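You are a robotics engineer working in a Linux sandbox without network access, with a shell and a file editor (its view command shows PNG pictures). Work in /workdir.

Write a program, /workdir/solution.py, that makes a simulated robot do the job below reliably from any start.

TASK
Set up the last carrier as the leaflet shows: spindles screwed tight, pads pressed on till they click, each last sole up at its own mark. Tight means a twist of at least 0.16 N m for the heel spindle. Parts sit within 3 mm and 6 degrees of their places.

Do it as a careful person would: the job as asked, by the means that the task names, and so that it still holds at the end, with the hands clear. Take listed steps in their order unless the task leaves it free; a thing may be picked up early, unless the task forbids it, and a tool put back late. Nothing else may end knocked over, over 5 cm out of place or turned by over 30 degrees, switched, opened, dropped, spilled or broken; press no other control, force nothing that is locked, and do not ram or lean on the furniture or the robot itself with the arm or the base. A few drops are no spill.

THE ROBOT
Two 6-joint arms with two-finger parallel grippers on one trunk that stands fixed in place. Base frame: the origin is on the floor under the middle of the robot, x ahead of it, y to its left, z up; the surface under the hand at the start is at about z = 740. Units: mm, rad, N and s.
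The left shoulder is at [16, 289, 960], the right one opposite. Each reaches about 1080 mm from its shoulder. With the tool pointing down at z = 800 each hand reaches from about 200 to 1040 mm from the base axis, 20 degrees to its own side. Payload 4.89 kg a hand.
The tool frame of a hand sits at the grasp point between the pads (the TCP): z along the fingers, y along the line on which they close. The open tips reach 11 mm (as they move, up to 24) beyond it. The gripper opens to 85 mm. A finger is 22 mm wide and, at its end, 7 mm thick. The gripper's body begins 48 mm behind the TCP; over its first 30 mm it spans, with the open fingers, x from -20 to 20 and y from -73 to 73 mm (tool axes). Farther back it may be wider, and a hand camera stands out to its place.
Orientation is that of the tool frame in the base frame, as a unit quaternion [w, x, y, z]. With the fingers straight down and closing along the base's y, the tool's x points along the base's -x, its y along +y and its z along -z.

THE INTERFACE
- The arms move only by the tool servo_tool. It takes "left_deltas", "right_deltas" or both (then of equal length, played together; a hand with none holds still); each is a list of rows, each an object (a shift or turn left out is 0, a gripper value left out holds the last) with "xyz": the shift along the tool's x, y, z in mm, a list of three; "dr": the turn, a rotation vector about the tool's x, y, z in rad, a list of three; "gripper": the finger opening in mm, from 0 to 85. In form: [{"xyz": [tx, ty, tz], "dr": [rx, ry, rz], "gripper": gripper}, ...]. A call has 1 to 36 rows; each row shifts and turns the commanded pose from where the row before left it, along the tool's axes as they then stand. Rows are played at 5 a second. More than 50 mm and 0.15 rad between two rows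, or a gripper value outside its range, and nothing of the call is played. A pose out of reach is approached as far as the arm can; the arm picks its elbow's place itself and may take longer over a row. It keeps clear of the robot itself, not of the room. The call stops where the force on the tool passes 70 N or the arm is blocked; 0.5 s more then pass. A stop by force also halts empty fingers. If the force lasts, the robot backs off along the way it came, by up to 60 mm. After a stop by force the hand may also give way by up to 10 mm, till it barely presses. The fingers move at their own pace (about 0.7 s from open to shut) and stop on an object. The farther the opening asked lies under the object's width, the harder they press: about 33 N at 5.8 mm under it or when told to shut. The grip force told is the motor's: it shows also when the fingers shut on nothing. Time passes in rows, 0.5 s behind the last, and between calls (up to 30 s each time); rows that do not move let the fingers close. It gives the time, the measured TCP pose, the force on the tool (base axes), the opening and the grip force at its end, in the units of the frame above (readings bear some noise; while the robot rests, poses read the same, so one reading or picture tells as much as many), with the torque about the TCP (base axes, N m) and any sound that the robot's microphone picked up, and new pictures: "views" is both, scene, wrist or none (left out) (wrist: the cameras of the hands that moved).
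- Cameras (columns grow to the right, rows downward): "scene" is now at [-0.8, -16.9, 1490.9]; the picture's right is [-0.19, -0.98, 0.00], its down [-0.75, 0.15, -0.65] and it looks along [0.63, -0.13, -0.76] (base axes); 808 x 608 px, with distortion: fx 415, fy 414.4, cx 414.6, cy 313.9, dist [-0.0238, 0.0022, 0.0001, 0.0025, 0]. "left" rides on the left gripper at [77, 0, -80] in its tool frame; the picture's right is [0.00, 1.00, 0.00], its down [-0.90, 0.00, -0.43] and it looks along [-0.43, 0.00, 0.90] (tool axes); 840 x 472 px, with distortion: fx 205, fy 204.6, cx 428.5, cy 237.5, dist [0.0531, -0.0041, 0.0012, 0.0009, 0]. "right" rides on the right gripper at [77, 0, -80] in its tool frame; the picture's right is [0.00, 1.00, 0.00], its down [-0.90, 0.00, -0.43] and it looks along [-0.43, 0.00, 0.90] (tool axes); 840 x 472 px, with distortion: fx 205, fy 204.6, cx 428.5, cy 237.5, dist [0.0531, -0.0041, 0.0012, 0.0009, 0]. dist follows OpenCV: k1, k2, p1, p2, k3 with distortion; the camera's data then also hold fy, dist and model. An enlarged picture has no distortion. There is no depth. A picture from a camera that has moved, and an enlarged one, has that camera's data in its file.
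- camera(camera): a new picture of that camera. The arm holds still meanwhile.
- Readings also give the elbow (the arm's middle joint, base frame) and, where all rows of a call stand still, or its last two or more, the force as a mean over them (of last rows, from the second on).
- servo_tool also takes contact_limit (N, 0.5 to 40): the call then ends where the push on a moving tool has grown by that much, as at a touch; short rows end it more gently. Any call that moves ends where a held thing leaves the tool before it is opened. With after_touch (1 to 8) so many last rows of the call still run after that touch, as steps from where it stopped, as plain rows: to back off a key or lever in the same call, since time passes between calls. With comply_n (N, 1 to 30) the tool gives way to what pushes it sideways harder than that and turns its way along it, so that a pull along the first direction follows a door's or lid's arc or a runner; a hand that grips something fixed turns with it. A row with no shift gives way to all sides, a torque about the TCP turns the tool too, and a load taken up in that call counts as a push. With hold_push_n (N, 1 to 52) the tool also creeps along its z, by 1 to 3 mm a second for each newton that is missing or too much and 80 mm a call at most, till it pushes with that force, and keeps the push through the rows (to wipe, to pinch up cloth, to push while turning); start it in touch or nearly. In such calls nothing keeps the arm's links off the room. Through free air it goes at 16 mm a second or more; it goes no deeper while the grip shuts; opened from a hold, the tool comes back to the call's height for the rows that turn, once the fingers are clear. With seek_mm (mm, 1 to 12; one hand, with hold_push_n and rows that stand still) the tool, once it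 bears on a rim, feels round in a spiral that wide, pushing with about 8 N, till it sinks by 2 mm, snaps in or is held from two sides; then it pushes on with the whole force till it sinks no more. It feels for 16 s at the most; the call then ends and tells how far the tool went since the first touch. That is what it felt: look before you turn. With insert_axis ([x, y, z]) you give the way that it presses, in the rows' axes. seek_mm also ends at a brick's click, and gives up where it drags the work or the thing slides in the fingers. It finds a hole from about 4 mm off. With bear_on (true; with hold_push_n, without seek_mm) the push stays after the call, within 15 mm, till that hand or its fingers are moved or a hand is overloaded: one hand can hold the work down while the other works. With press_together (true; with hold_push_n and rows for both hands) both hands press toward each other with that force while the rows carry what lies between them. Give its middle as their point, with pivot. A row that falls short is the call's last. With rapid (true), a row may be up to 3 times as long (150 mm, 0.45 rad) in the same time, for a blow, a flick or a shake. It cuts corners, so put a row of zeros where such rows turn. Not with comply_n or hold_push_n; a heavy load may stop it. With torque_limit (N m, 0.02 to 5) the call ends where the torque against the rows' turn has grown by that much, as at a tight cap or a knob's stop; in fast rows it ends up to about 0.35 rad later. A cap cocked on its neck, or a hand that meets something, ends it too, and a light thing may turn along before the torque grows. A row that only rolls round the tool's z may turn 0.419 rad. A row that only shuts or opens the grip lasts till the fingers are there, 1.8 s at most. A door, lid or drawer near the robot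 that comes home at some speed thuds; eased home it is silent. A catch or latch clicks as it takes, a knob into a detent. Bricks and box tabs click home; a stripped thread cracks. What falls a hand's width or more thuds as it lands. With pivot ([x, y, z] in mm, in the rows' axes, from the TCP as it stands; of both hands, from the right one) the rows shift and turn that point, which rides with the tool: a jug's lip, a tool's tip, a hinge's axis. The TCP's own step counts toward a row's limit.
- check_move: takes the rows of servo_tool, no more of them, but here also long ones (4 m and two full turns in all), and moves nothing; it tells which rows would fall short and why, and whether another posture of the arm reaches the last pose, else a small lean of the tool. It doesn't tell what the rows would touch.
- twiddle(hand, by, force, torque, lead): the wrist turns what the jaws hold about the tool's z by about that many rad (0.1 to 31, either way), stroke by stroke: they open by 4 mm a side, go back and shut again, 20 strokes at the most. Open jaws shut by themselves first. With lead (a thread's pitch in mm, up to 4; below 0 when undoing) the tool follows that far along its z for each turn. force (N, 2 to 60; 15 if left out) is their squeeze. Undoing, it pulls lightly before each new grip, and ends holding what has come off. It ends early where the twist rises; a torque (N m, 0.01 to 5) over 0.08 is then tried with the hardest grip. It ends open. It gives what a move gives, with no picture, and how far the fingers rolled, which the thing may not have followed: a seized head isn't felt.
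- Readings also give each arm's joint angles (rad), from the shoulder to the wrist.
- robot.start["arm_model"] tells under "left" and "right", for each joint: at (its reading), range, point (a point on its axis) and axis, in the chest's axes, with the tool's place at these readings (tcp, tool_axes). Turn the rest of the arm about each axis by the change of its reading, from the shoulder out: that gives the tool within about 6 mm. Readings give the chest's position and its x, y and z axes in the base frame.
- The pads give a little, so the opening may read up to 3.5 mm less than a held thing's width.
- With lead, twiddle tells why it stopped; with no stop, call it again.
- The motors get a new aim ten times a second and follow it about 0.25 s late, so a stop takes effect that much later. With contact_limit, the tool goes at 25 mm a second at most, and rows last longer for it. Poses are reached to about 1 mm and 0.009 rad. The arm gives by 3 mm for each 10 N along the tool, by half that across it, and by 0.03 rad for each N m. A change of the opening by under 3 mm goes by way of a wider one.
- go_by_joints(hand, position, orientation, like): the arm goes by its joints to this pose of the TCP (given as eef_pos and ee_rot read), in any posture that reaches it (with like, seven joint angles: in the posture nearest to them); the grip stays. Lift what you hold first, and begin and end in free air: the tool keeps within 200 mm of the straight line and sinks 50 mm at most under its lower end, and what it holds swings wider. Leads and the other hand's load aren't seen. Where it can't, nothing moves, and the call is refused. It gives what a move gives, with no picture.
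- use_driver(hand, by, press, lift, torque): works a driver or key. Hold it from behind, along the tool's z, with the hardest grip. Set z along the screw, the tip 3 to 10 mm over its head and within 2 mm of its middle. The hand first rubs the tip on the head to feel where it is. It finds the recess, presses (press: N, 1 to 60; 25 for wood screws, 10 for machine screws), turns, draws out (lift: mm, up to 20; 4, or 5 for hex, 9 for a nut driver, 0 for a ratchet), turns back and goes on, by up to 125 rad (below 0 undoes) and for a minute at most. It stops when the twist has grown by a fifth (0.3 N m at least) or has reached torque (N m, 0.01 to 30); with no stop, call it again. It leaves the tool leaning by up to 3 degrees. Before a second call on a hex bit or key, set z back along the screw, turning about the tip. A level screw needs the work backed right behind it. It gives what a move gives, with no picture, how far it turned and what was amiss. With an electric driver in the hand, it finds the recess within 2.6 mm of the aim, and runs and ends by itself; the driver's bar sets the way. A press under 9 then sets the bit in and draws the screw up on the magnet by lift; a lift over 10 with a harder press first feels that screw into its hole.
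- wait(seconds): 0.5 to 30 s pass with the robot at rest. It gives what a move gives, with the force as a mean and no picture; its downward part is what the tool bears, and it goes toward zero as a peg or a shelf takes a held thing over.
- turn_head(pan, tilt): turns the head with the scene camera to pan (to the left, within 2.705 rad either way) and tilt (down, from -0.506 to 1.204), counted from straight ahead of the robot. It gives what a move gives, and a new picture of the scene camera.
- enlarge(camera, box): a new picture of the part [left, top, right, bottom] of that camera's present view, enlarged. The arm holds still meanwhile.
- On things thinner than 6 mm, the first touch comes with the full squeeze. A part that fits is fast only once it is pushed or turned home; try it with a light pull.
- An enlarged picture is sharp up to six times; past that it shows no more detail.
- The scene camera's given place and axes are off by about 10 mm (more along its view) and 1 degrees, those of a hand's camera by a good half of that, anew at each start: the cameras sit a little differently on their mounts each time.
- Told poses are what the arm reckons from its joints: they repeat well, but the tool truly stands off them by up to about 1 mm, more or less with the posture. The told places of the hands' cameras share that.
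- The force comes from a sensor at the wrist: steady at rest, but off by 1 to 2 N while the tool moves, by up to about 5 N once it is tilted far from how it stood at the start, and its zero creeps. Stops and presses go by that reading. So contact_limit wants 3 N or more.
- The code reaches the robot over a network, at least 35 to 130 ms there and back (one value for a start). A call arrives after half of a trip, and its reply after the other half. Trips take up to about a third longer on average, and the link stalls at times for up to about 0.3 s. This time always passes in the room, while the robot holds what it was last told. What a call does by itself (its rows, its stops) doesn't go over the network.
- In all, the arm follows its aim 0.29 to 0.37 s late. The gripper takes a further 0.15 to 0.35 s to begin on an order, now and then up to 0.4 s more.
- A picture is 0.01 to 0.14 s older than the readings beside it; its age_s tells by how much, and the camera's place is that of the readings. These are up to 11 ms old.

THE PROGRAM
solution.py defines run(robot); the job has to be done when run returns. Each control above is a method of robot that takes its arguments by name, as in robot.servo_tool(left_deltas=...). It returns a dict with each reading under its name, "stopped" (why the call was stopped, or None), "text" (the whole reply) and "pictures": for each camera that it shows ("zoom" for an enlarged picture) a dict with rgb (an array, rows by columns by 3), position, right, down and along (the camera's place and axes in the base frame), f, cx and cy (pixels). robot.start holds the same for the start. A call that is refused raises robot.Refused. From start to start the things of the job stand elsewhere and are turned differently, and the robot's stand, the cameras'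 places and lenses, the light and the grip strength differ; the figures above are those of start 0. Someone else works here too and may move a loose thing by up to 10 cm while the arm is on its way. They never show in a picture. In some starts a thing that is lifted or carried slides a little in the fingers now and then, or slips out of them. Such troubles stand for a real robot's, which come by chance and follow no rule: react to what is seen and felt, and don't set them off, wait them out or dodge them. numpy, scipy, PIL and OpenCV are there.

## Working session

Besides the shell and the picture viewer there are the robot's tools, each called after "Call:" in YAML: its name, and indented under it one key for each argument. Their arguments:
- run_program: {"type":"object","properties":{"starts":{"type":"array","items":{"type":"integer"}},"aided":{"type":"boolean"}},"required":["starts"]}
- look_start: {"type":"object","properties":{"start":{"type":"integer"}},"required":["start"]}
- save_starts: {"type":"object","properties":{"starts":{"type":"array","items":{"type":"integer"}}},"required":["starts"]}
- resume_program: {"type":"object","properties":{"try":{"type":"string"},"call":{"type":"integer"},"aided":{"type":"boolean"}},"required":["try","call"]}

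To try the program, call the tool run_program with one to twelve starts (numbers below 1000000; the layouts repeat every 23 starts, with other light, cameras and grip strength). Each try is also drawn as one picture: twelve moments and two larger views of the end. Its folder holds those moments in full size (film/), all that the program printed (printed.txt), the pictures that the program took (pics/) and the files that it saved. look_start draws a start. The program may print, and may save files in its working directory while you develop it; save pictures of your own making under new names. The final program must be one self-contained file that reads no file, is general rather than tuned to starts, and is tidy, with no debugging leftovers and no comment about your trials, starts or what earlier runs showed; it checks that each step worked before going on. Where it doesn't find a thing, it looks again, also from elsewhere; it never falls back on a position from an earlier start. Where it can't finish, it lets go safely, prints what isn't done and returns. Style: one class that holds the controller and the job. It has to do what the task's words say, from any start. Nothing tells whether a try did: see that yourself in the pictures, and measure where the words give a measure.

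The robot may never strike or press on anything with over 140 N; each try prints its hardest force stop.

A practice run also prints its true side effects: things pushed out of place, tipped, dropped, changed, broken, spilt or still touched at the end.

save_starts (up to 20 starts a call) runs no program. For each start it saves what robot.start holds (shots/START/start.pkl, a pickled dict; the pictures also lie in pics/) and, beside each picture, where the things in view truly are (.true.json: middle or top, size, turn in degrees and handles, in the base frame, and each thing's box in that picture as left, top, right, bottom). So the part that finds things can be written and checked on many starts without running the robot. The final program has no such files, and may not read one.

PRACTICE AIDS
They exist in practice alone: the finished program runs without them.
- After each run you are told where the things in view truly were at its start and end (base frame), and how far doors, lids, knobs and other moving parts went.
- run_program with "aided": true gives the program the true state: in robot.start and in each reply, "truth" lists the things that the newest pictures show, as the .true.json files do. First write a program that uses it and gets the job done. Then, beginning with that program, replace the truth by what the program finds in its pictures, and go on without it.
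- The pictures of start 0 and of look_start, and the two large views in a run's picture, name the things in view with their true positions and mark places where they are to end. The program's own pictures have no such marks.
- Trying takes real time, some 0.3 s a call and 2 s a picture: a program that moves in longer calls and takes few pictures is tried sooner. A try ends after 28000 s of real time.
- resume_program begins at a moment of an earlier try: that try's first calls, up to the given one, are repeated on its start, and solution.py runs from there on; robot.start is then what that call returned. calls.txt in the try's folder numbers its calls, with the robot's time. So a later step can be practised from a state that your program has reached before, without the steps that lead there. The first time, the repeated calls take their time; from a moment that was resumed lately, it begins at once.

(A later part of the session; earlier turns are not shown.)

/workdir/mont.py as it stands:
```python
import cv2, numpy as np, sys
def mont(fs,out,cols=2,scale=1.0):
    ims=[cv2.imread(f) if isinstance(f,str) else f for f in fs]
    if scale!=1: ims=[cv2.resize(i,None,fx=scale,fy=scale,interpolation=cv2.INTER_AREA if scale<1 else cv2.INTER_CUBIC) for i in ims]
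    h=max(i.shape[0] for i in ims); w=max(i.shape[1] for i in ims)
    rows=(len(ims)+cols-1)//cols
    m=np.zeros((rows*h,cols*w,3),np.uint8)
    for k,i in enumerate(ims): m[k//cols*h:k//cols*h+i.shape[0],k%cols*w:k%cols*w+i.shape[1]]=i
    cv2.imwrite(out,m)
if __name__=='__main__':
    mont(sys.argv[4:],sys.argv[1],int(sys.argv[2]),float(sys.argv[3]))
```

```bash
cd /workdir && cat dev/h8.py; cat dev/h9.py; cat dev/wrap.py; cat src/p3_fit.py
```

```text
from u import *
run=sys.argv[1]; ns=list(map(int,sys.argv[2:]))
fits=pickle.load(open(f'/workdir/runs/{run}/fits.pkl','rb')); j=state(run,'0')
ims=[]
for n in ns:
    v=views(run,'',n,n)[0]; im=bgr(v.raw); im0=im.copy()
    for f in fits:
        if f[0]==n: draw(im,j,new_part(f[2],f[5],f[3],f[4]),v)
    for x in (im0,im):
        x=cv2.resize(x,(480,int(480*x.shape[0]/x.shape[1])),interpolation=cv2.INTER_AREA); ims.append(label(x,f"{n} {v.who}"))
h=max(i.shape[0] for i in ims); ims=[np.pad(i,((0,h-i.shape[0]),(0,0),(0,0))) for i in ims]
while len(ims)%4: ims.append(ims[0]*0)
cv2.imwrite('/tmp/a.png',np.vstack([np.hstack(ims[i:i+4]) for i in range(0,len(ims),4)]))
from u import *
run=sys.argv[1]; ns=list(map(int,sys.argv[2:])); ims=[]
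for n in ns:
    v=views(run,'',n,n)[0]; x=bgr(v.raw); ims.append(label(cv2.resize(x,(560,int(560*x.shape[0]/x.shape[1])),interpolation=cv2.INTER_AREA),f"{n} {v.who}"))
h=max(i.shape[0] for i in ims); ims=[np.pad(i,((0,h-i.shape[0]),(0,0),(0,0))) for i in ims]
while len(ims)%3: ims.append(ims[0]*0)
cv2.imwrite('/tmp/a.png',np.vstack([np.hstack(ims[i:i+3]) for i in range(0,len(ims),3)]))


import pickle, time, traceback
np.set_printoptions(precision=2, suppress=True, linewidth=170)
class Dev(LastCarrierJob):
    count = 0
    def log(self, *a):
        with open('log.txt', 'a') as f: print(f"{self.state['clock']:7.1f}", *a, file=f)
    def call(self, control, **kw):
        r = super().call(control, **kw); Dev.count += 1
        if r.get('truth'): self.truth = r['truth']
        if control == 'servo_tool':
            h = 'left' if 'left_deltas' in kw else 'right'; T = self.tcp(h)
            extra = [l[:200] for l in r['text'].split('\n') if not l.startswith(('left_', 'right_', 'chest', 'head', 'clock', 'truth')) and 'joints allow' not in l]
            import sys; who = [f.name for f in traceback.extract_stack()[:-1] if f.name not in ('servo', 'call')][-3:]
            self.log(Dev.count, '/'.join(who), h[0], len(kw[h + '_deltas']), {k: v for k, v in kw.items() if 'deltas' not in k} or '', T[:3, 3], 'F', (np.array(r.get(h + '_mean force', r[h + '_contact_force'])) @ self.frame[h][:3, :3]).round(1), 'M', (np.array(r[h + '_moment']) @ self.frame[h][:3, :3]), 'w', r[h + '_opening'], r[h + '_gripper_force'], *extra)
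        return r
    def feasible(self, hand, poses):
        ok = super().feasible(hand, poses); Dev.count += 1
        if not ok: self.log(Dev.count, 'INFEASIBLE', hand, len(poses), poses[-1][:3, 3])
        return ok
    def borne_out(self, part, view):
        m = apply(part.pose, part.middle); ok = super().borne_out(part, view); self.log(Dev.count, 'BORNE', part.kind, ok, m, apply(part.pose, part.middle), part.pose[:3, 2], f'{LastCarrierJob.fit(self, moved(part, part.pose), [self.last_view], RIGID, 2):.2f}'); return ok
    def look(self, camera, point=None, span=None):
        v = super().look(camera, point, span); who = '/'.join([f.name for f in traceback.extract_stack()[:-1]][-2:])
        d = {k: x for k, x in vars(v).items() if k != 'rgb'}; d['raw'] = cv2.imencode('.jpg', v.raw, [1, 97])[1]; d.update(who=who, point=point, gains=self.gains[camera], truth=getattr(self, 'truth', None), frame=self.frame[camera])
        pickle.dump(d, open(f'view_{Dev.count:04d}.pkl', 'wb')); self.log(Dev.count, 'look', camera, who); v.n = Dev.count; self.last_view = v
        return v
    def fit(self, part, views, slack, reach=6., axes=None):
        T0 = part.pose; q = super().fit(part, views, slack, reach, axes); who = [f.name for f in traceback.extract_stack()[:-1]]
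        if 'discover' not in who and who[-1] != 'sight_load':
            self.log('  fit', who[-1], part.kind, f'{q:.2f}', part.pose[:3, 3], 'moved', apply(part.pose, part.middle) - apply(T0, part.middle), rotvec(part.pose @ inv(T0)))
            self.fits.append((getattr(views[0], 'n', 0), who[-1], part.kind, part.colour, getattr(part, 'foot', None), part.pose, q)); pickle.dump(self.fits, open('fits.pkl', 'wb'))
        return q
    fits = []
    def sight_load(self, hand, views, *a, **k):
        q, T = super().sight_load(hand, views, *a, **k); part = self.load[hand]; start = part.in_hand
        self.log('  sight', traceback.extract_stack()[-2].name, part.kind, f'{q:.2f}', 'in tool', T[:3, 3], 'moved', apply(T, part.middle) - apply(start, part.middle), rotvec(T @ inv(start)))
        self.fits.append((getattr(views[0], 'n', 0), 'sight', part.kind, part.colour, getattr(part, 'foot', None), self.tcp(hand) @ T, q)); pickle.dump(self.fits, open('fits.pkl', 'wb'))
        return q, T
    def save(self, name):
        d = {k: v for k, v in vars(self).items() if k not in ('robot', 'state')}
        pickle.dump((Dev.count, d), open(f'state_{name}.pkl', 'wb')); self.log('SAVED', name, 'at call', Dev.count); print(name, Dev.count, round(self.state['clock']), end='; ')
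    def restore(self, path):
        Dev.count, d = pickle.load(open(path, 'rb')); vars(self).update(d)
        for p in self.parts:
            n = new_part(p.kind, p.pose, p.colour, getattr(p, 'foot', None)); vars(p).update({k: v for k, v in vars(n).items() if k not in vars(p)})

    # ---------------------------------------------------------------- matching parts to pictures

    @staticmethod
    def in_sight(view, points):
        """Which points lie within the view and behind neither hand."""
        pixels, local = project(view, points), apply(inv(view.pose), points)
        free = (local[:, 2] > 20) & (pixels > 3).all(1) & (pixels < np.array(view.rgb.shape[1::-1]) - 4).all(1)
        for tool, boxes in view.screens:
            start, eye = apply(inv(tool), local)[:, None, None], inv(tool)[:3, 3]
            shares = (boxes[:8] + [[-0.5], [0.5]] - start) / (eye - start + 1e-9)
            free &= ~(shares.min(2).max(2).clip(0) < shares.max(2).min(2).clip(None, 1)).any(1)
        return free

    def contour(self, part, T, view):
        """The part's edges as the view shows them: points, directions across them and lengths."""
        edges = part.bare if T[2, 2] < 0.9 else part.edges
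        ray = apply(inv(T), view.pose[:3, 3]) - edges.at
        one, two = ((ray * normal).sum(1) > 0 for normal in (edges.one, edges.two))
        keep = (one != two) | (one & edges.sharp & (part.kind != 'last'))
        ray = ray[keep] / np.linalg.norm(ray[keep], axis=1, keepdims=True)
        outward, run = (edges.one + edges.two)[keep], edges.run[keep]
        across = np.where(edges.sharp[keep, None], np.cross(run, ray), np.cross(np.cross(ray, outward), ray))
        across *= np.sign((across * outward).sum(1, keepdims=True))
        across /= np.linalg.norm(across, axis=1, keepdims=True) + 1e-9
        return Record(at=apply(T, edges.at[keep]), across=across @ T[:3, :3].T, outer=(one != two)[keep],
                      length=np.abs((run * np.cross(across, ray)).sum(1)))

    def contrast(self, part, edge, inner, outer):
        """How much the colours on the two sides of each edge point look like the part's edge."""
        step = np.linalg.norm(inner - outer, axis=-1) / (np.linalg.norm(inner + outer, axis=-1) / 2 + 30)
        if part.kind in ('pad', 'last'):
            within, beyond = tint(inner, part.colour), tint(outer, part.colour)
            step *= np.where(edge.outer[:, None], (within - beyond).clip(0), within * beyond)
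        return np.nan_to_num(step)

    def fit(self, part, views, slack, reach=6., axes=None):
        """Draws the part onto its edges in the views and gives the share of them that is seen.

        slack tells how far it may shift along and turn about the axes, reach how far to search.
        """
        pivot = pose(p=apply(part.pose, part.middle)) if axes is None else axes
        start, x, stiffness = inv(pivot) @ part.pose, np.zeros(6), np.diag(1 / np.square(slack))
        for span in np.geomspace(reach, 1.2, 9):
            normal, pull, seen, total = stiffness.copy(), -stiffness @ x, 0., 1e-6
            for view in views:
                edge = self.contour(part, part.pose, view)
                length = edge.length * self.in_sight(view, edge.at)
                pixel = np.linalg.norm(pivot[:3, 3] - view.pose[:3, 3]) / view.f
                offsets, gap = np.linspace(-1, 1, 25) * (span + pixel), max(0.6, 1.3 * pixel, span / 6)
                sides = [sample(view.rgb, project(view, edge.at[:, None] + (offsets + side)[:, None]
                                                  * edge.across[:, None])) for side in (-gap, gap)]
                strength = self.contrast(part, edge, *sides)
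                peak = (strength * np.exp(-0.5 * (offsets / offsets[-1]) ** 2)).argmax(1)
                top = strength[np.arange(len(peak)), peak]
                ridge = (strength - 0.7 * top[:, None]).clip(1e-9) * (np.abs(offsets - offsets[peak, None]) <= gap)
                miss = (ridge * offsets).sum(1) / ridge.sum(1)
                found = length * np.minimum(top / 0.1, 1) ** 2 * (peak % 24 > 0)
                weight = found / (1 + (2.5 * miss / offsets[-1]) ** 2) ** 2 / (0.3 + pixel) ** 2 / 5
                across = edge.across @ pivot[:3, :3]
                slopes = np.c_[across, np.cross(apply(inv(pivot), edge.at) - x[:3], across)]
                normal += slopes.T @ (slopes * weight[:, None])
                pull += slopes.T @ (weight * miss)
                seen += found[np.abs(miss) < 0.5 + pixel].sum()
                total += max(length.sum(), 0.4 * edge.length.sum())
            x += np.linalg.solve(normal, pull)
            part.pose = pivot @ twist(x) @ start
        return seen / total

    def has_colour(self, part, view):
        if not part.colour:
            return True
        hull = cv2.convexHull(project(view, apply(part.pose, part.edges.at)).astype(np.int32))
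        inside = cv2.fillConvexPoly(np.zeros(view.rgb.shape[:2], np.uint8), hull, 1) > 0
        return inside.any() and tint(view.rgb[inside], part.colour).mean() > part.share

    def scan(self, part, view, rests, step):
        """Poses, the likeliest first, at which the view may show the part in one of its ways of resting."""
        hits, tile = [], 20 * step
        shifts = grid((-tile / 2,) * 2, (tile / 2 - step,) * 2, step).reshape(-1, 3)
        near = cv2.blur(tint(view.rgb, part.colour), (25, 25)) if part.colour else None
        for spot in grid(*TABLE_TOP + tile / 2, tile).reshape(-1, 3):
            around = spot + shifts + apply(rests[0], part.middle)[2] * UP
            visible = self.in_sight(view, around)
            if part.colour:
                visible &= sample(near, project(view, around)[None])[0] > part.share / 3
            for rest in rests if visible.any() else ():
                T = shifted(rest, spot - apply(rest, part.middle) * [1, 1, 0])
                edge = self.contour(part, T, view)
                picks = np.searchsorted(np.cumsum(edge.length), np.linspace(0, edge.length.sum(), 50)[1:-1])
                edge = Record(**{name: values[picks] for name, values in vars(edge).items()})
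                points = edge.at[:, None] + shifts[visible]
                weight = self.in_sight(view, edge.at + shifts[visible].mean(0)) / len(picks)

                def score(direction):
                    sides = (sample(view.rgb, project(view, points + side * direction[:, None]))
                             for side in (-0.8 * step, 0.8 * step))
                    return weight @ np.minimum(self.contrast(part, edge, *sides) / 0.2, 1)

                scores = score(edge.across) - score(np.cross(edge.across, unit(view.pose[:3, 3] - T[:3, 3])))
                hits += [(scores[i], shifted(T, shifts[visible][i])) for i in np.flatnonzero(scores > 0.2)]
        return [T for _, T in sorted(hits, key=lambda hit: -hit[0])]

    @staticmethod
    def ink(views, points):
        """How much of its outline's rectangle the letter in a patch of points fills; an R beats an L."""
        shares = []
        for view in views:
            grey = sample(view.rgb.max(2), project(view, points))
            if np.isnan(grey).any():
                continue
            for blob in blobs(grey < np.percentile(grey, (2, 70)).mean(), 60):
                x, y, w, h = blob.box
                sides = cv2.minAreaRect(np.argwhere(blob.labels == blob.index).astype(np.float32))[1]
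                if (min(x, y) > 0 and x + w < grey.shape[1] and y + h < grey.shape[0]
                        and 21 < max(sides) < 55 and min(sides) > 0.42 * max(sides)):
                    shares.append(blob.area / (sides[0] + 1) / (sides[1] + 1))
                    break
        return np.median(shares) if shares else None
```

```bash
cd /workdir/dev && python3 h8.py 035_start37 568 569 579 584 585 768 769 779
```

```text
(no output)
```

View /tmp/a.png

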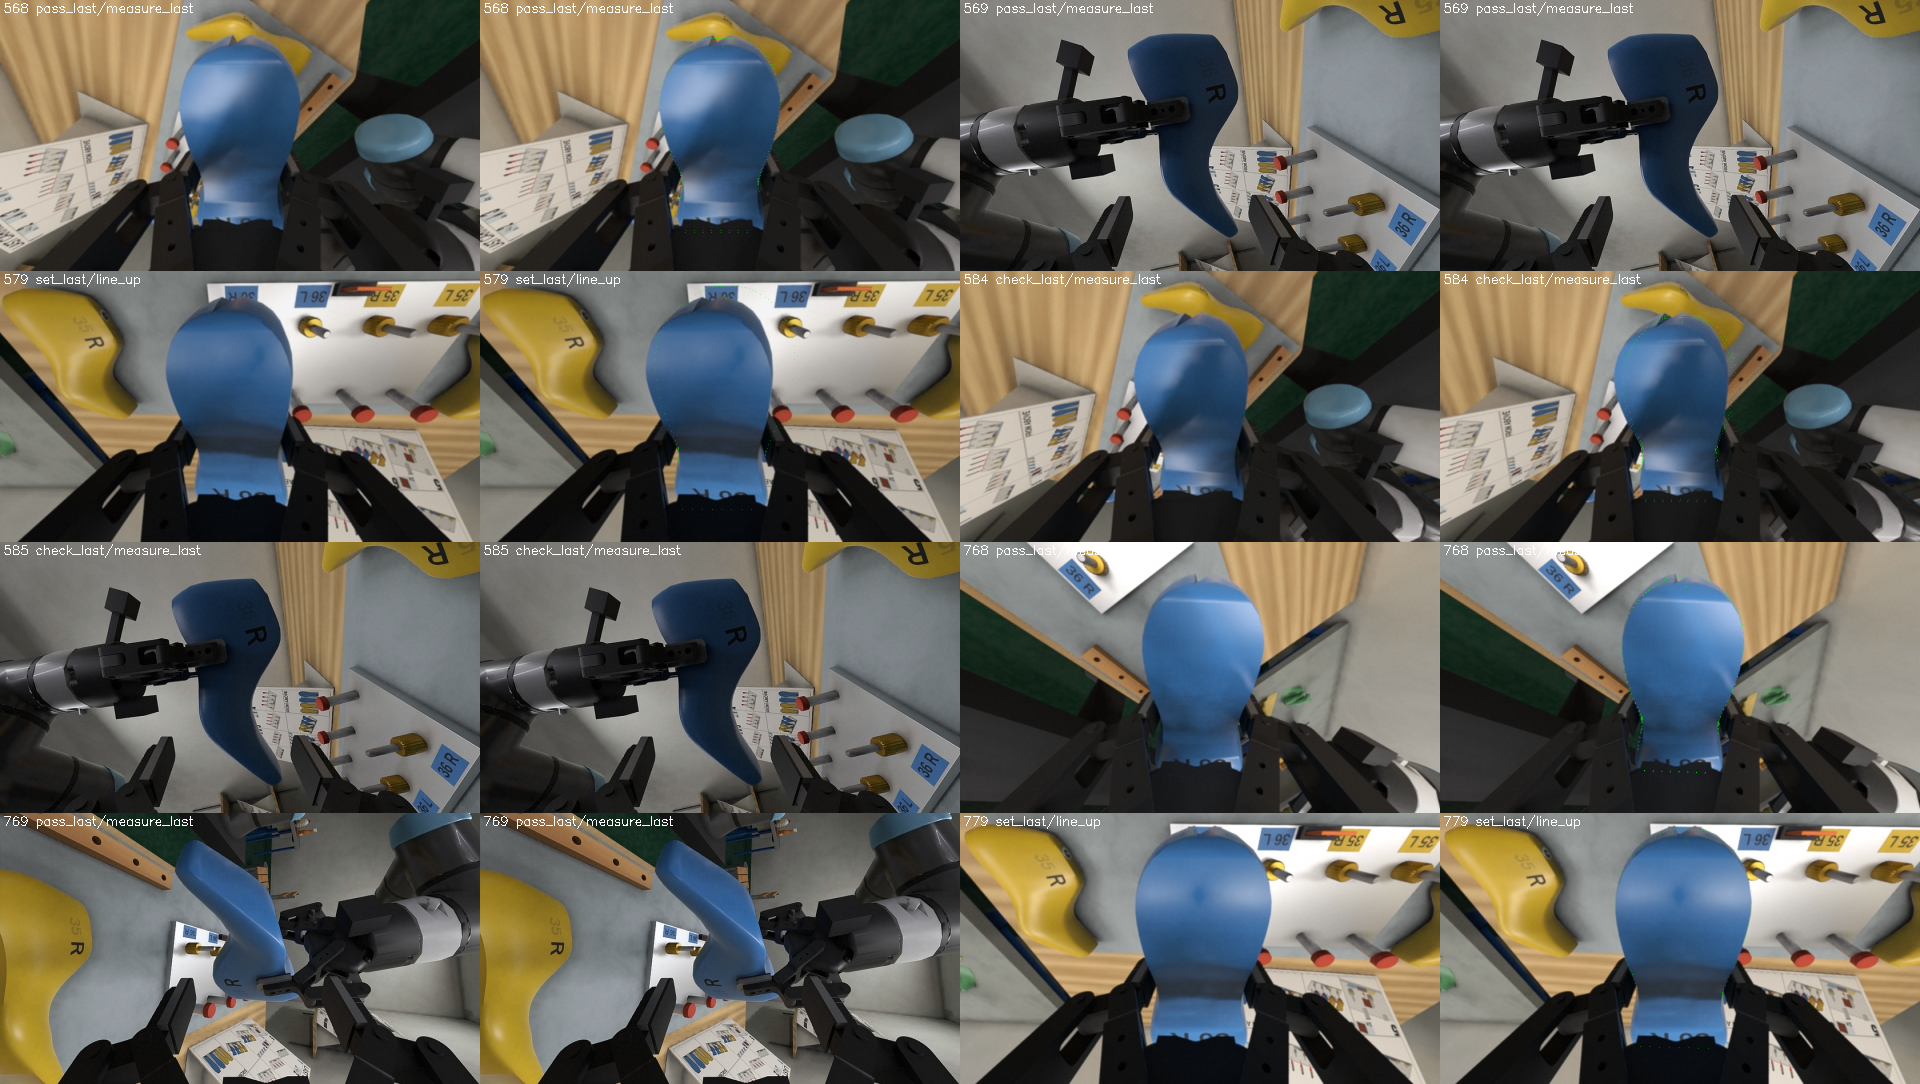

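```bash
cd /workdir && ./lg 035_start37 1030 1320 'sight|take/|pass_last/fingers|TROUBLE|SAVED|thread_on/feel|press/|relocate' | cut -c1-160
```

```text
 sight glimpse last 0.37 in tool [-25.61 1.47 27.82] moved [-1.24 1.7 0.05] [0 0 0]
 sight measure_last last 0.52 in tool [-26.74 -0.23 29.29] moved [-2.38 0.01 1.52] [0 -0.01 0]
 sight measure_last last 0.52 in tool [-26.71 -0.23 29.48] moved [-2.35 0.01 1.71] [0 -0.01 0]
 sight glimpse last 0.43 in tool [-25.7 1.77 27.83] moved [1.01 2 -1.65] [0 0 0]
 sight glimpse last 0.37 in tool [-26.27 1.58 27.82] moved [0.44 1.81 -1.66] [0 0 0]
1054 thread_on/feel l 18 {3.5} [52.6 -9.9 144.6] F [0.3 -0.9 -5.5] w 64.4 20.7 TOUCH10 
1057 thread_on/feel l 11 {3.8} [53.1 -10.7 143.4] F [0.2 -1.1 -5.5] w 64.4 20.7 TOUCH5 
1060 thread_on/feel l 11 {4.0} [53.2 -10.2 142.9] F [0.2 -1 -5] w 64.4 20.5 TOUCH4 
1063 thread_on/feel l 10 {4.2} [53.4 -9.7 141.3] F [0.2 -1.2 -5.4] w 64.4 20.2 TOUCH5 
1066 thread_on/feel l 8 {4.5} [53.2 -9.8 140.5] F [-0.4 -1 -4.3] w 64.4 21.4 TOUCH5 
1069 thread_on/feel l 8 {4.8} [53.0 -9.4 139.0] F [0.4 -0.1 -4.2] w 64.4 21.0 TOUCH5 
TROUBLE Traceback (most recent call last):
 sight glimpse last 0.37 in tool [-28.47 2.88 23.84] moved [-1.76 3.11 -5.64] [0 0 0]
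 sight measure_last last 0.60 in tool [-23.5 -0.22 31.56] moved [3.34 0.01 2.05] [0 0.15 0]
 sight measure_last last 0.61 in tool [-23.57 -0.22 31.6] moved [3.27 0.01 2.09] [0 0.15 0]
 sight glimpse last 0.44 in tool [-23.89 0.28 32.07] moved [-0.32 0.5 0.47] [0 0 0]
 sight glimpse last 0.43 in tool [-24.47 -0.62 32.82] moved [-0.9 -0.4 1.22] [0 0 0]
1096 thread_on/feel l 18 {3.5} [54.8 -11.4 142.8] F [0 -0.6 -5.5] w 64.4 21.0 TOUCH10 
1099 thread_on/feel l 12 {3.8} [55.1 -12.1 141.7] F [0.4 -0.5 -5.6] w 64.4 21.2 TOUCH5 
1102 thread_on/feel l 11 {4.0} [55.0 -11.8 140.8] F [0.2 -0.6 -5.4] w 64.4 20.5 TOUCH5 
1105 thread_on/feel l 10 {4.2} [54.5 -12.2 140.0] F [0.6 -1.2 -5.8] w 64.4 20.2 TOUCH4 
1108 thread_on/feel l 9 {4.5} [54.4 -12.4 139.2] F [0.7 -0.7 -6.1] w 64.4 20.9 TOUCH5 
1111 thread_on/feel l 9 {4.8} [54.4 -11.7 138.2] F [0.3 -0.9 -5.7] w 64.4 21.1 TOUCH5 
TROUBLE Traceback (most recent call last):
 sight glimpse last 0.16 in tool [-23.2 -0.49 30.56] moved [0.37 -0.27 -1.04] [0 0 0]
 sight measure_last last 0.46 in tool [-20.14 -0.22 33] moved [3.56 0 1.35] [0 0.15 0]
 sight measure_last last 0.47 in tool [-20.42 -0.22 33.24] moved [3.27 0 1.59] [0 0.15 0]
TROUBLE Traceback (most recent call last):
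1153 take/fingers l 2 [-408.7 -5.9 25.9] F [-1.2 -0.9 0.8] w 58.0 20.8
1154 rise/move l 9 [-408.6 -6.4 74.9] F [-0.6 -0.6 -5.4] w 58.0 21.3
 fit relocate spindle 0.75 [52.51 -52.93 0] moved [-0.1 0.02 0] [0 0 0]
1176 take/fingers r 2 [307.0 16.3 31.3] F [-0.5 1 2.5] w 58.4 21.2
1177 rise/move r 9 [306.7 15.2 79.4] F [0.1 -0.1 -5.5] w 58.4 20.5
 sight measure_last last 0.79 in tool [20.5 -16.13 13.38] moved [1.18 -1.54 2.64] [-0.02 0.04 0.01]
 sight glimpse last 0.74 in tool [20.24 -16.21 12.91] moved [-0.26 -0.08 -0.46] [0 0 0]
1186 pass_last/fingers l 2 [336.1 -70.1 237.2] F [0.7 -1.4 0.7] w 65.7 20.4
1187 pass_last/fingers r 2 [319.0 -26.7 235.7] F [-0.2 -1.3 -0.3] w 70.0 0.1
1189 pass_last/fingers r 2 [368.8 43.0 264.9] F [-0.2 -1.8 1] w 85.3 0.1
 sight measure_last last 0.78 in tool [-25.16 -1.84 29.82] moved [-0.52 -0.85 0.71] [-0.01 -0.01 0.01]
 sight glimpse last 0.69 in tool [-25.48 -1.38 28.32] moved [-0.32 0.46 -1.5] [0 0 0]
 sight glimpse last 0.52 in tool [-25.35 -1.27 28.27] moved [-0.19 0.57 -1.55] [0 0 0]
1206 thread_on/feel l 17 {3.5} [49.0 -8.4 143.4] F [0 -0.8 -5.3] w 65.7 21.1 TOUCH11 
1209 thread_on/feel l 10 {3.8} [48.8 -8.6 142.6] F [-0.3 -1.1 -5.2] w 65.7 20.7 TOUCH5 
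1212 thread_on/feel l 9 {4.0} [49.1 -8.2 142.4] F [-0.2 -0.9 -5.4] w 65.7 21.0 TOUCH4 
1215 thread_on/feel l 9 {4.2} [48.8 -7.7 141.7] F [-0.4 -0.9 -5.2] w 65.7 20.4 TOUCH4 
1218 thread_on/feel l 8 {4.5} [49.1 -7.0 140.4] F [-0.1 -0.7 -5.3] w 65.7 21.2 TOUCH5 
1221 thread_on/feel l 7 {4.8} [48.6 -6.0 139.5] F [-0.1 -1.5 -5.1] w 65.2 20.9 TOUCH4 
TROUBLE Traceback (most recent call last):
 sight glimpse last 0.47 in tool [-26.1 -0.18 24.73] moved [-0.93 1.66 -5.08] [0 0 0]
 sight measure_last last 0.82 in tool [-22.5 -1.84 30.96] moved [2.76 0 1.12] [0 0.11 0]
 sight glimpse last 0.69 in tool [-22 -1.33 29.72] moved [0.5 0.5 -1.24] [0 0 0]
 sight glimpse last 0.44 in tool [-22.28 -1.07 29.7] moved [0.22 0.77 -1.26] [0 0 0]
1248 thread_on/feel l 18 {3.5} [51.0 -9.3 141.3] F [0.2 -0.8 -5.6] w 65.2 20.8 TOUCH11 
1251 thread_on/feel l 10 {3.8} [51.7 -8.8 140.2] F [0.4 -0.3 -5.7] w 65.2 20.9 TOUCH6 
1254 thread_on/feel l 8 {4.0} [52.4 -8.4 139.9] F [-0.7 0.7 -4.4] w 65.2 21.2 TOUCH4 
1257 thread_on/feel l 8 {4.2} [52.2 -8.1 138.8] F [0.1 -0.4 -5.6] w 65.2 21.4 TOUCH5 
1260 thread_on/feel l 7 {4.5} [52.0 -7.5 137.9] F [0.6 1.1 -4.1] w 65.2 20.7 TOUCH6 
1263 thread_on/feel l 6 {4.8} [52.7 -6.8 137.0] F [0.8 1.1 -3.4] w 65.2 20.9 TOUCH6 
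TROUBLE Traceback (most recent call last):
 sight glimpse last 0.46 in tool [-21.29 -1.58 32.58] moved [1.21 0.25 1.62] [0 0 0]
 sight measure_last last 0.83 in tool [-21.1 -1.85 31.63] moved [1.46 -0.01 0.66] [0 0.07 0]
 sight glimpse last 0.84 in tool [-20.46 -1.22 30.44] moved [0.64 0.62 -1.2] [0 0 0]
 sight glimpse last 0.75 in tool [-23.17 -1.27 32.44] moved [-2.07 0.58 0.8] [0 0 0]
 sight measure_last last 0.85 in tool [-23.35 -1.83 33.48] moved [-2.24 0.02 1.84] [0 0.01 0]
 sight glimpse last 0.81 in tool [-23.31 -1.55 32.71] moved [0.04 0.28 -0.77] [0 0 0]
 sight glimpse last 0.78 in tool [-23.12 -1.5 32.73] moved [0.22 0.33 -0.75] [0 0 0]
1305 thread_on/feel l 17 {3.5} [54.1 -12.4 133.3] F [1 -1.4 -4.6] w 64.4 20.5
1306 press/feel l 18 {7} [54.4 -12.8 102.4] F [0.9 -2.1 -5.6] w 64.4 21.4 TOUCH18 
SAVED 17 at call 1314
SAVED 18 at call 1318
```

```bash
cd /workdir && cat runs/035_start31/printed.txt; ./lg 035_start31 630 900 'sight|take/|pass_last/fingers|TROUBLE|SAVED|thread_on/feel|press/|relocate' | cut -c1-160; for r in 18 19 20 21 22 38 51; do echo $r; cat runs/035_start$r/printed.txt | head -12; done
```

```text
[step 16 call 677: the last jams on its spindle]
[step 16 call 719: the last does not go on its spindle]
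[step 16 call 761: the last does not go on its spindle]
[step 16 call 841: the last does not go on its spindle]
The carrier is set up.
clock 1935 wall 2798
 sight glimpse last 0.58 in tool [-32.15 0.32 30.02] moved [-0.2 0.77 0.61] [0 0 0]
638 thread_on/feel r 17 {3.5} [-156.9 -17.9 142.8] F [-2.6 -0.2 -3.4] w 61.1 33.6 TOUCH9 
641 thread_on/feel r 11 {3.8} [-157.2 -16.9 141.5] F [-3.8 1.5 -3.1] w 61.1 34.2 TOUCH5 
644 thread_on/feel r 10 {4.0} [-157.7 -16.7 141.2] F [-2.5 1.1 -3.6] w 61.1 33.6 TOUCH4 
647 thread_on/feel r 9 {4.2} [-158.0 -15.2 139.9] F [-3.5 1.6 -2.6] w 61.1 33.8 TOUCH5 
650 thread_on/feel r 8 {4.5} [-158.7 -15.2 133.3] F [-1.1 2.2 -2.2] w 61.1 33.7
651 press/feel r 17 {7} [-158.8 -15.3 126.7] F [-0.8 2 -1.8] w 61.1 33.9 TOUCH7 
654 press/feel r 15 {9} [-158.8 -17.2 122.4] F [-1.8 -0.1 -3.1] w 61.1 33.7 TOUCH7 
657 press/feel r 13 {12} [-158.6 -18.1 119.4] F [0 2 -3] w 61.1 33.8 TOUCH8 
660 press/feel r 12 {12} [-158.7 -19.4 117.7] F [-0.4 2.8 -4.4] w 61.1 34.3 TOUCH7 
663 press/feel r 12 {12} [-158.6 -21.4 117.9] F [0.1 3.5 -3.5] w 61.1 34.1 TOUCH6 
666 press/feel r 11 {15} [-158.5 -18.6 115.6] F [1.1 0.8 -4.5] w 61.1 33.5 TOUCH8 
669 press/feel r 10 {15} [-158.1 -18.6 115.2] F [-0.9 1.1 -1] w 61.1 34.2 TOUCH7 
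672 press/feel r 10 {15} [-158.1 -18.2 114.8] F [0.1 -3.4 -2] w 61.1 33.8 TOUCH7 
675 press/feel r 10 {15} [-158.3 -18.3 114.5] F [-0.3 -5.1 -2.3] w 61.1 33.1 TOUCH8 
TROUBLE Traceback (most recent call last):
 sight glimpse last 0.60 in tool [-32.36 0.02 30.66] moved [-0.41 0.47 1.26] [0 0 0]
 sight measure_last last 0.62 in tool [-33.2 -0.45 36.76] moved [-1.17 0 7.34] [0 0.09 0]
 sight measure_last last 0.63 in tool [-33.26 -0.45 36.69] moved [-1.24 0 7.27] [0 0.08 0]
 sight glimpse last 0.59 in tool [-32.53 1.53 38.04] moved [0.74 1.98 1.35] [0 0 0]
 sight glimpse last 0.58 in tool [-30.78 0.03 37.96] moved [2.49 0.48 1.28] [0 0 0]
702 thread_on/feel r 17 {3.5} [-156.1 -22.6 147.1] F [-1.5 -0.4 -4.2] w 60.8 33.4 TOUCH10 
705 thread_on/feel r 11 {3.8} [-155.8 -22.0 146.6] F [-2.1 0.9 -3.4] w 60.8 34.1 TOUCH4 
708 thread_on/feel r 11 {4.0} [-156.8 -22.0 145.6] F [-1.6 -0.1 -3.6] w 60.8 33.9 TOUCH5 
711 thread_on/feel r 10 {4.2} [-156.8 -22.2 145.1] F [-1.6 0 -2.6] w 60.8 34.2 TOUCH5 
714 thread_on/feel r 9 {4.5} [-157.3 -22.0 144.3] F [-1.8 0.5 -2.7] w 60.8 33.7 TOUCH5 
717 thread_on/feel r 8 {4.8} [-157.1 -21.3 143.4] F [-1.7 -0.1 -3.8] w 60.8 33.7 TOUCH4 
TROUBLE Traceback (most recent call last):
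 sight glimpse last 0.30 in tool [-32.28 -0.77 35.37] moved [0.98 -0.32 -1.32] [0 0 0]
 sight measure_last last 0.56 in tool [-28.78 -0.48 39.78] moved [4.62 -0.03 3.05] [0 0.17 0]
 sight measure_last last 0.58 in tool [-28.8 -0.48 39.8] moved [4.61 -0.03 3.07] [0 0.17 0]
 sight glimpse last 0.47 in tool [-28.22 2.02 39.75] moved [0.58 2.5 -0.04] [0 0 0]
 sight glimpse last 0.46 in tool [-27.21 0.91 39.95] moved [1.59 1.39 0.15] [0 0 0]
744 thread_on/feel r 17 {3.5} [-154.5 -24.3 144.8] F [-1.6 0 -2.5] w 60.8 33.6 TOUCH9 
747 thread_on/feel r 12 {3.8} [-154.8 -24.4 144.4] F [-1.5 -0.4 -3.7] w 60.8 33.4 TOUCH4 
750 thread_on/feel r 11 {4.0} [-154.6 -24.9 144.2] F [-1.8 0.9 -2.8] w 60.8 33.5 TOUCH5 
753 thread_on/feel r 11 {4.2} [-154.3 -24.9 143.8] F [-2.1 -0.3 -3.4] w 60.8 33.8 TOUCH4 
756 thread_on/feel r 11 {4.5} [-154.4 -25.2 142.8] F [-2 0.4 -2.2] w 60.8 33.8 TOUCH5 
759 thread_on/feel r 10 {4.8} [-154.4 -25.6 142.3] F [-2 0.7 -1.9] w 60.8 34.3 TOUCH5 
TROUBLE Traceback (most recent call last):
 fit relocate spindle 0.69 [-155.89 -53.24 0] moved [0.18 0.03 0] [0 0 0]
794 take/fingers r 2 [293.8 -5.5 31.0] F [-1.1 0.8 1.9] w 60.1 33.5
795 rise/move r 9 [294.6 -5.8 79.9] F [-1.4 -0.6 -4.5] w 58.9 33.6
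 sight measure_last last 0.83 in tool [21.32 -15.55 13.29] moved [1.28 -0.36 2.46] [-0.04 0.02 0.01]
 sight glimpse last 0.77 in tool [20.99 -15.71 12.92] moved [-0.33 -0.16 -0.38] [0 0 0]
804 pass_last/fingers l 2 [336.0 -138.4 238.8] F [-1.2 -0.2 1.7] w 63.9 33.7
805 pass_last/fingers r 2 [318.1 -94.8 236.0] F [-2.8 -1.1 -1.3] w 70.1 0.0
807 pass_last/fingers r 2 [368.1 -26.8 263.7] F [-2.6 -1.5 -0.6] w 85.2 0.0
 sight measure_last last 0.87 in tool [-23.66 -0.68 29.42] moved [-0.33 -0.37 0.52] [0 -0.01 0]
 sight glimpse last 0.83 in tool [-23.74 -0.46 28.71] moved [-0.07 0.23 -0.7] [0 0 0]
 sight glimpse last 0.62 in tool [-23.91 -0.63 28.38] moved [-0.25 0.06 -1.03] [0 0 0]
824 thread_on/feel l 17 {3.5} [-157.3 -9.9 144.6] F [-0.6 -0.2 -4.5] w 63.9 34.1 TOUCH10 
827 thread_on/feel l 11 {3.8} [-157.3 -9.4 144.1] F [-0.3 -1.3 -3.8] w 63.9 33.1 TOUCH4 
830 thread_on/feel l 11 {4.0} [-157.5 -9.0 143.4] F [-0.5 -0.5 -3.7] w 63.9 34.3 TOUCH5 
833 thread_on/feel l 10 {4.2} [-157.7 -8.1 142.3] F [-0.5 -0.4 -4.3] w 63.9 34.0 TOUCH5 
836 thread_on/feel l 9 {4.5} [-158.4 -7.7 141.2] F [-0.6 -1.3 -4.7] w 63.9 33.5 TOUCH5 
839 thread_on/feel l 8 {4.8} [-158.2 -7.8 140.7] F [-0.8 -0.6 -4.2] w 63.9 34.3 TOUCH5 
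TROUBLE Traceback (most recent call last):
 sight glimpse last 0.50 in tool [-24.76 -0.55 26.28] moved [-1.09 0.14 -3.13] [0 0 0]
 sight measure_last last 0.82 in tool [-22.37 -0.68 30.54] moved [1.38 0.01 1.11] [0 0.09 0]
 sight glimpse last 0.88 in tool [-22.02 -0.32 29.79] moved [0.35 0.36 -0.75] [0 0 0]
 sight glimpse last 0.81 in tool [-21.97 -0.75 29.97] moved [0.4 -0.07 -0.57] [0 0 0]
866 thread_on/feel l 17 {3.5} [-155.4 -10.7 140.3] F [-0.2 -1.9 -4.3] w 63.9 33.9 TOUCH12 
869 thread_on/feel l 9 {3.8} [-155.3 -11 139.6] F [0.9 0.1 -4.6] w 63.9 33.9 TOUCH4 
872 thread_on/feel l 8 {4.0} [-154.3 -10.4 138.4] F [0.8 -0.7 -5.3] w 63.9 34.1 TOUCH6 
875 thread_on/feel l 7 {4.2} [-154.4 -10.2 132.8] F [-0.8 -1.7 -3.8] w 63.9 33.6
876 press/feel l 17 {7} [-153.9 -10.7 108.5] F [-1.1 -0.8 -3.8] w 63.9 33.7 TOUCH15 
879 press/feel l 7 {9} [-154.3 -12.3 103.2] F [-0.5 -1.2 -1.7] w 63.9 33.6 TOUCH7 
SAVED 16 at call 887
894 take/fingers l 2 [-427.6 20.5 25.4] F [-1.4 -1.8 1.4] w 60.1 32.5
895 rise/move l 9 [-427.8 20.4 74.8] F [-0.6 -1.4 -5.5] w 60.1 33.5
18
The carrier is set up.
clock 1594 wall 2128
19
The carrier is set up.
clock 1642 wall 2252
20
The carrier is set up.
clock 1673 wall 2371
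21
The carrier is set up.
clock 1497 wall 1852
22
The carrier is set up.
clock 1695 wall 2408
38
The carrier is set up.
clock 1507 wall 1856
51
The carrier is set up.
clock 1638 wall 2381
```

```bash
cd /workdir && cat dev/u.py; ./lg 035_start37 1005 1055 'look|sight|fingers|line_up/' | cut -c1-160;  ./lg 035_start31 605 705 'look|sight|fingers|line_up/' | cut -c1-160
```

```text
import sys, glob, pickle; sys.path[:0]=['/workdir']
from job import *
from mont import mont
np.set_printoptions(precision=2, suppress=True, linewidth=170)
def bgr(a): return np.ascontiguousarray(np.clip(a,0,255).astype(np.uint8)[...,::-1])
def fake(n=2):
    class R: start=pickle.load(open(f'/workdir/shots/{n}/start.pkl','rb')); Refused=NotImplementedError
    return LastCarrierJob(R)
def views(run,who='',lo=0,hi=9999):
    out=[]
    for f in sorted(glob.glob(f'/workdir/runs/{run}/view_*.pkl')):
        if not lo<=int(f[-8:-4])<=hi: continue
        v=Record(**pickle.load(open(f,'rb')))
        if who not in v.who: continue
        v.raw=cv2.imdecode(v.raw,1); v.rgb=cv2.GaussianBlur(v.raw.astype(np.float32),(0,0),0.7)*v.gains; v.n=int(f[-8:-4]); v.run=run; out.append(screens(v))
    return out
def state(run,name):
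    j=fake(2); vars(j).update(pickle.load(open(f'/workdir/runs/{run}/state_{name}.pkl','rb'))[1])
    return j
def dots(im,uv,c=(0,0,255),r=1):
    for u in np.reshape(uv,(-1,2)):
        if np.abs(u).max()<5000: cv2.circle(im,(int(round(u[0]*8)),int(round(u[1]*8))),r*8,c,1,cv2.LINE_AA,3)
    return im
def truthT(v,name):
    return [(t,apply(inv(v.frame),t['centre'])) for t in v.truth if name in t['name']]
def screens(v):
    v.screens=[(inv(v.pose)@inv(v.frame)@T,hand_boxes(o)) for T,o in v.hands.values()]; return v
def draw(im,j,part,v,c=(0,255,0),s=1):
    e=j.contour(part,part.pose,v); ok=j.in_sight(v,e.at)
    for p in project(v,e.at[ok])*s+(s-1)/2: cv2.circle(im,(int(round(p[0])),int(round(p[1]))),0,c,-1)
    return im
def crop(j,part,v,size=240,half=None):
    uv=project(v,apply(part.pose,part.rings.reshape(-1,3))); c=(uv.min(0)+uv.max(0))/2; h=half or np.ptp(uv,axis=0).max()*0.65+5; s=size/2/h
    M=np.array([[s,0,size/2-s*c[0]],[0,s,size/2-s*c[1]]]); im=cv2.warpAffine(bgr(v.rgb*(150/max(np.percentile(v.rgb,80),40))),M,(size,size),flags=cv2.INTER_CUBIC)
    e=j.contour(part,part.pose,v); ok=j.in_sight(v,e.at)
    for p in project(v,e.at[ok])@M[:,:2].T+M[:,2]: cv2.circle(im,(int(round(p[0])),int(round(p[1]))),0,(0,255,0),-1)
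    return im
def label(im,t): cv2.putText(im,t,(3,12),0,0.42,(255,255,255),1); return im
STANDS={13:(536,490,-90),15:(536,540,-90),16:(761,-139,-135),4:(765,-68,-135),0:(760,-146,-134),1:(797,-33,-135),2:(690,-68,-135),3:(832,-68,-135),5:(797,-104,-135),7:(486,490,-90),9:(726,-104,-135)}
def put(j,h,T):
    B=j.frame[h]@T; x,y,z,w=Rotation.from_matrix(B[:3,:3]).as_quat(); j.state[h+'_eef_pos']=B[:3,3]; j.state[h+'_ee_rot']=[w,x,y,z]
def bench(n,pads=((-206,-204),(-121,-204),(199,-157),(130,-177))):
    j=fake(); x,y,a=STANDS[n] if n in STANDS else n; j.frame={k:pose(rot(np.radians(a)*UP),[x,y,761]) for k in j.frame}; j.plate=np.eye(4); j.parts=[]
    for h in HANDS: put(j,h,j.parking_pose(h))
    for x in (260,320,380,440): j.parts+=[new_part('spindle',pose(p=[-x,-182,8])),new_part('post',pose(p=[x,-182,8]))]
    j.parts+=[new_part('pad',pose(p=[*p,-12])) for p in pads]+[new_part('tag',pose(p=[0,-182.5,2]))]
    for c,f,x in (('blue','L',-410),('yellow','L',-280),('blue','R',280),('yellow','R',410)): j.parts.append(new_part('last',np.eye(4),c,f)); j.parts[-1].pose=shifted(rolled(j.parts[-1],(x,4.5),np.radians(98 if f=="R" else 82),(-1 if f=="R" else 1)*LYING_ROLL),0.5*UP)
    for p,x in zip(j.parts[-4:],(52,-156,156,-52)): p.column=x
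    j.fixtures=[block(110,18,-12,8)+[s*350,-182,0] for s in (1,-1)]+[block(28,12,-12,2)+[0,-182,0]]
    return j
def desc(T): return f'tilt {np.arccos(-T[2,2].clip(-1,1)):.2f} yaw {np.degrees(heading(-T[:3,0])):.0f}'
1005 look right approach/view_of
1009 take/fingers r 2 [306.4 17.6 31.0] F [-1.3 0.6 2.8] w 58.4 20.8
1015 look right pass_last/measure_last
1016 look left pass_last/measure_last
 sight measure_last last 0.84 in tool [24.6 -16.11 14.73] moved [4.31 -1.27 3.98] [-0.08 0.01 -0.06]
 sight glimpse last 0.75 in tool [24.42 -16.33 15.39] moved [-0.17 -0.23 0.66] [0 0 0]
1019 pass_last/fingers l 2 [296.5 -40.7 234.7] F [0.2 -0.9 0.8] w 65.7 21.0
1020 pass_last/fingers r 2 [348.2 -43.9 235.1] F [-1.9 -5.7 -0.4] w 70.8 0.1
1022 pass_last/fingers r 2 [382.9 -126.5 235.2] F [-1.7 -5.2 0.9] w 84.8 0.0
1023 look left pass_last/measure_last
1024 look right pass_last/measure_last
 sight measure_last last 0.87 in tool [-24.37 -0.24 27.77] moved [-0.04 0.09 0.08] [-0.03 0 0]
 sight glimpse last 0.70 in tool [-24.51 -0.16 26.94] moved [-0.14 0.08 -0.83] [0 0 0]
1033 travel/move l 4 [52.4 -10.4 184.7] F [-0.2 -0.5 -5.9] w 64.8 20.7
1034 look left set_last/line_up
 sight glimpse last 0.37 in tool [-25.61 1.47 27.82] moved [-1.24 1.7 0.05] [0 0 0]
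1039 look left check_last/measure_last
1040 look right check_last/measure_last
 sight measure_last last 0.52 in tool [-26.74 -0.23 29.29] moved [-2.38 0.01 1.52] [0 -0.01 0]
 sight measure_last last 0.52 in tool [-26.71 -0.23 29.48] moved [-2.35 0.01 1.71] [0 -0.01 0]
 sight glimpse last 0.43 in tool [-25.7 1.77 27.83] moved [1.01 2 -1.65] [0 0 0]
1048 travel/move l 4 [52.5 -12.2 185.9] F [-0.1 -0.3 -5.9] w 64.8 20.9
1049 look left set_last/line_up
 sight glimpse last 0.37 in tool [-26.27 1.58 27.82] moved [0.44 1.81 -1.66] [0 0 0]
1050 line_up/move l 3 [53.2 -12.8 186.2] F [0 -0.4 -5.6] w 64.8 20.7
1051 line_up/feel l 7 {6} [52.7 -12.7 152.4] F [-0.2 -1.2 -5.3] w 64.8 21.1
608 take/fingers l 2 [-297.6 22.8 27.1] F [0.7 -0.5 1.4] w 58.3 33.7
614 look left pass_last/measure_last
615 look right pass_last/measure_last
 sight measure_last last 0.84 in tool [20.87 -13.74 5.99] moved [0.45 1.36 2.39] [-0.02 0.01 0]
 sight glimpse last 0.78 in tool [20.11 -13.78 6.06] moved [-0.76 -0.04 0.07] [0 0 0]
618 pass_last/fingers r 2 [294.1 -109.9 240.6] F [-1.2 0.4 1.3] w 61.1 34.0
619 pass_last/fingers l 2 [345.9 -112.0 236.2] F [-2.1 -2 -2.3] w 70.7 0.0
621 pass_last/fingers l 2 [363.7 -199.6 236.1] F [-2.5 -1.9 -0.8] w 85.2 0.0
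622 look right pass_last/measure_last
623 look left pass_last/measure_last
 sight measure_last last 0.90 in tool [-31.95 -0.45 29.41] moved [-0.54 0.47 0.41] [-0.02 -0.01 -0.01]
 sight glimpse last 0.73 in tool [-32.08 -0.46 29.13] moved [-0.13 0 -0.28] [0 0 0]
632 travel/move r 4 [-156.4 -19.8 185.9] F [-1.8 -0.1 -4.8] w 61.1 33.4
633 look right set_last/line_up
 sight glimpse last 0.58 in tool [-32.15 0.32 30.02] moved [-0.2 0.77 0.61] [0 0 0]
634 line_up/move r 3 [-156.4 -19.8 185.9] F [-1.3 -0.3 -3.9] w 61.1 33.6
635 line_up/feel r 7 {6} [-155.7 -20.7 153.0] F [-1.3 -0.4 -3.9] w 61.1 34.0
678 free_hands/fingers r 2 [-158.3 -18.4 114.9] F [-2.7 -3.8 -4.8] w 61.1 33.6
681 travel/move r 3 [-156.5 -19.8 185.6] F [-1.7 -0.3 -4.3] w 61.1 33.0
682 look right set_last/line_up
 sight glimpse last 0.60 in tool [-32.36 0.02 30.66] moved [-0.41 0.47 1.26] [0 0 0]
687 look right check_last/measure_last
688 look left check_last/measure_last
 sight measure_last last 0.62 in tool [-33.2 -0.45 36.76] moved [-1.17 0 7.34] [0 0.09 0]
 sight measure_last last 0.63 in tool [-33.26 -0.45 36.69] moved [-1.24 0 7.27] [0 0.08 0]
 sight glimpse last 0.59 in tool [-32.53 1.53 38.04] moved [0.74 1.98 1.35] [0 0 0]
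696 travel/move r 4 [-155.4 -23.8 189.4] F [-2 -0.1 -4.9] w 60.8 34.0
697 look right set_last/line_up
 sight glimpse last 0.58 in tool [-30.78 0.03 37.96] moved [2.49 0.48 1.28] [0 0 0]
698 line_up/move r 3 [-157.2 -24.9 188.6] F [-1.6 0 -4] w 60.8 33.3
699 line_up/feel r 7 {6} [-155.9 -24.5 156.7] F [-1.9 -0.4 -4] w 60.8 33.8
```

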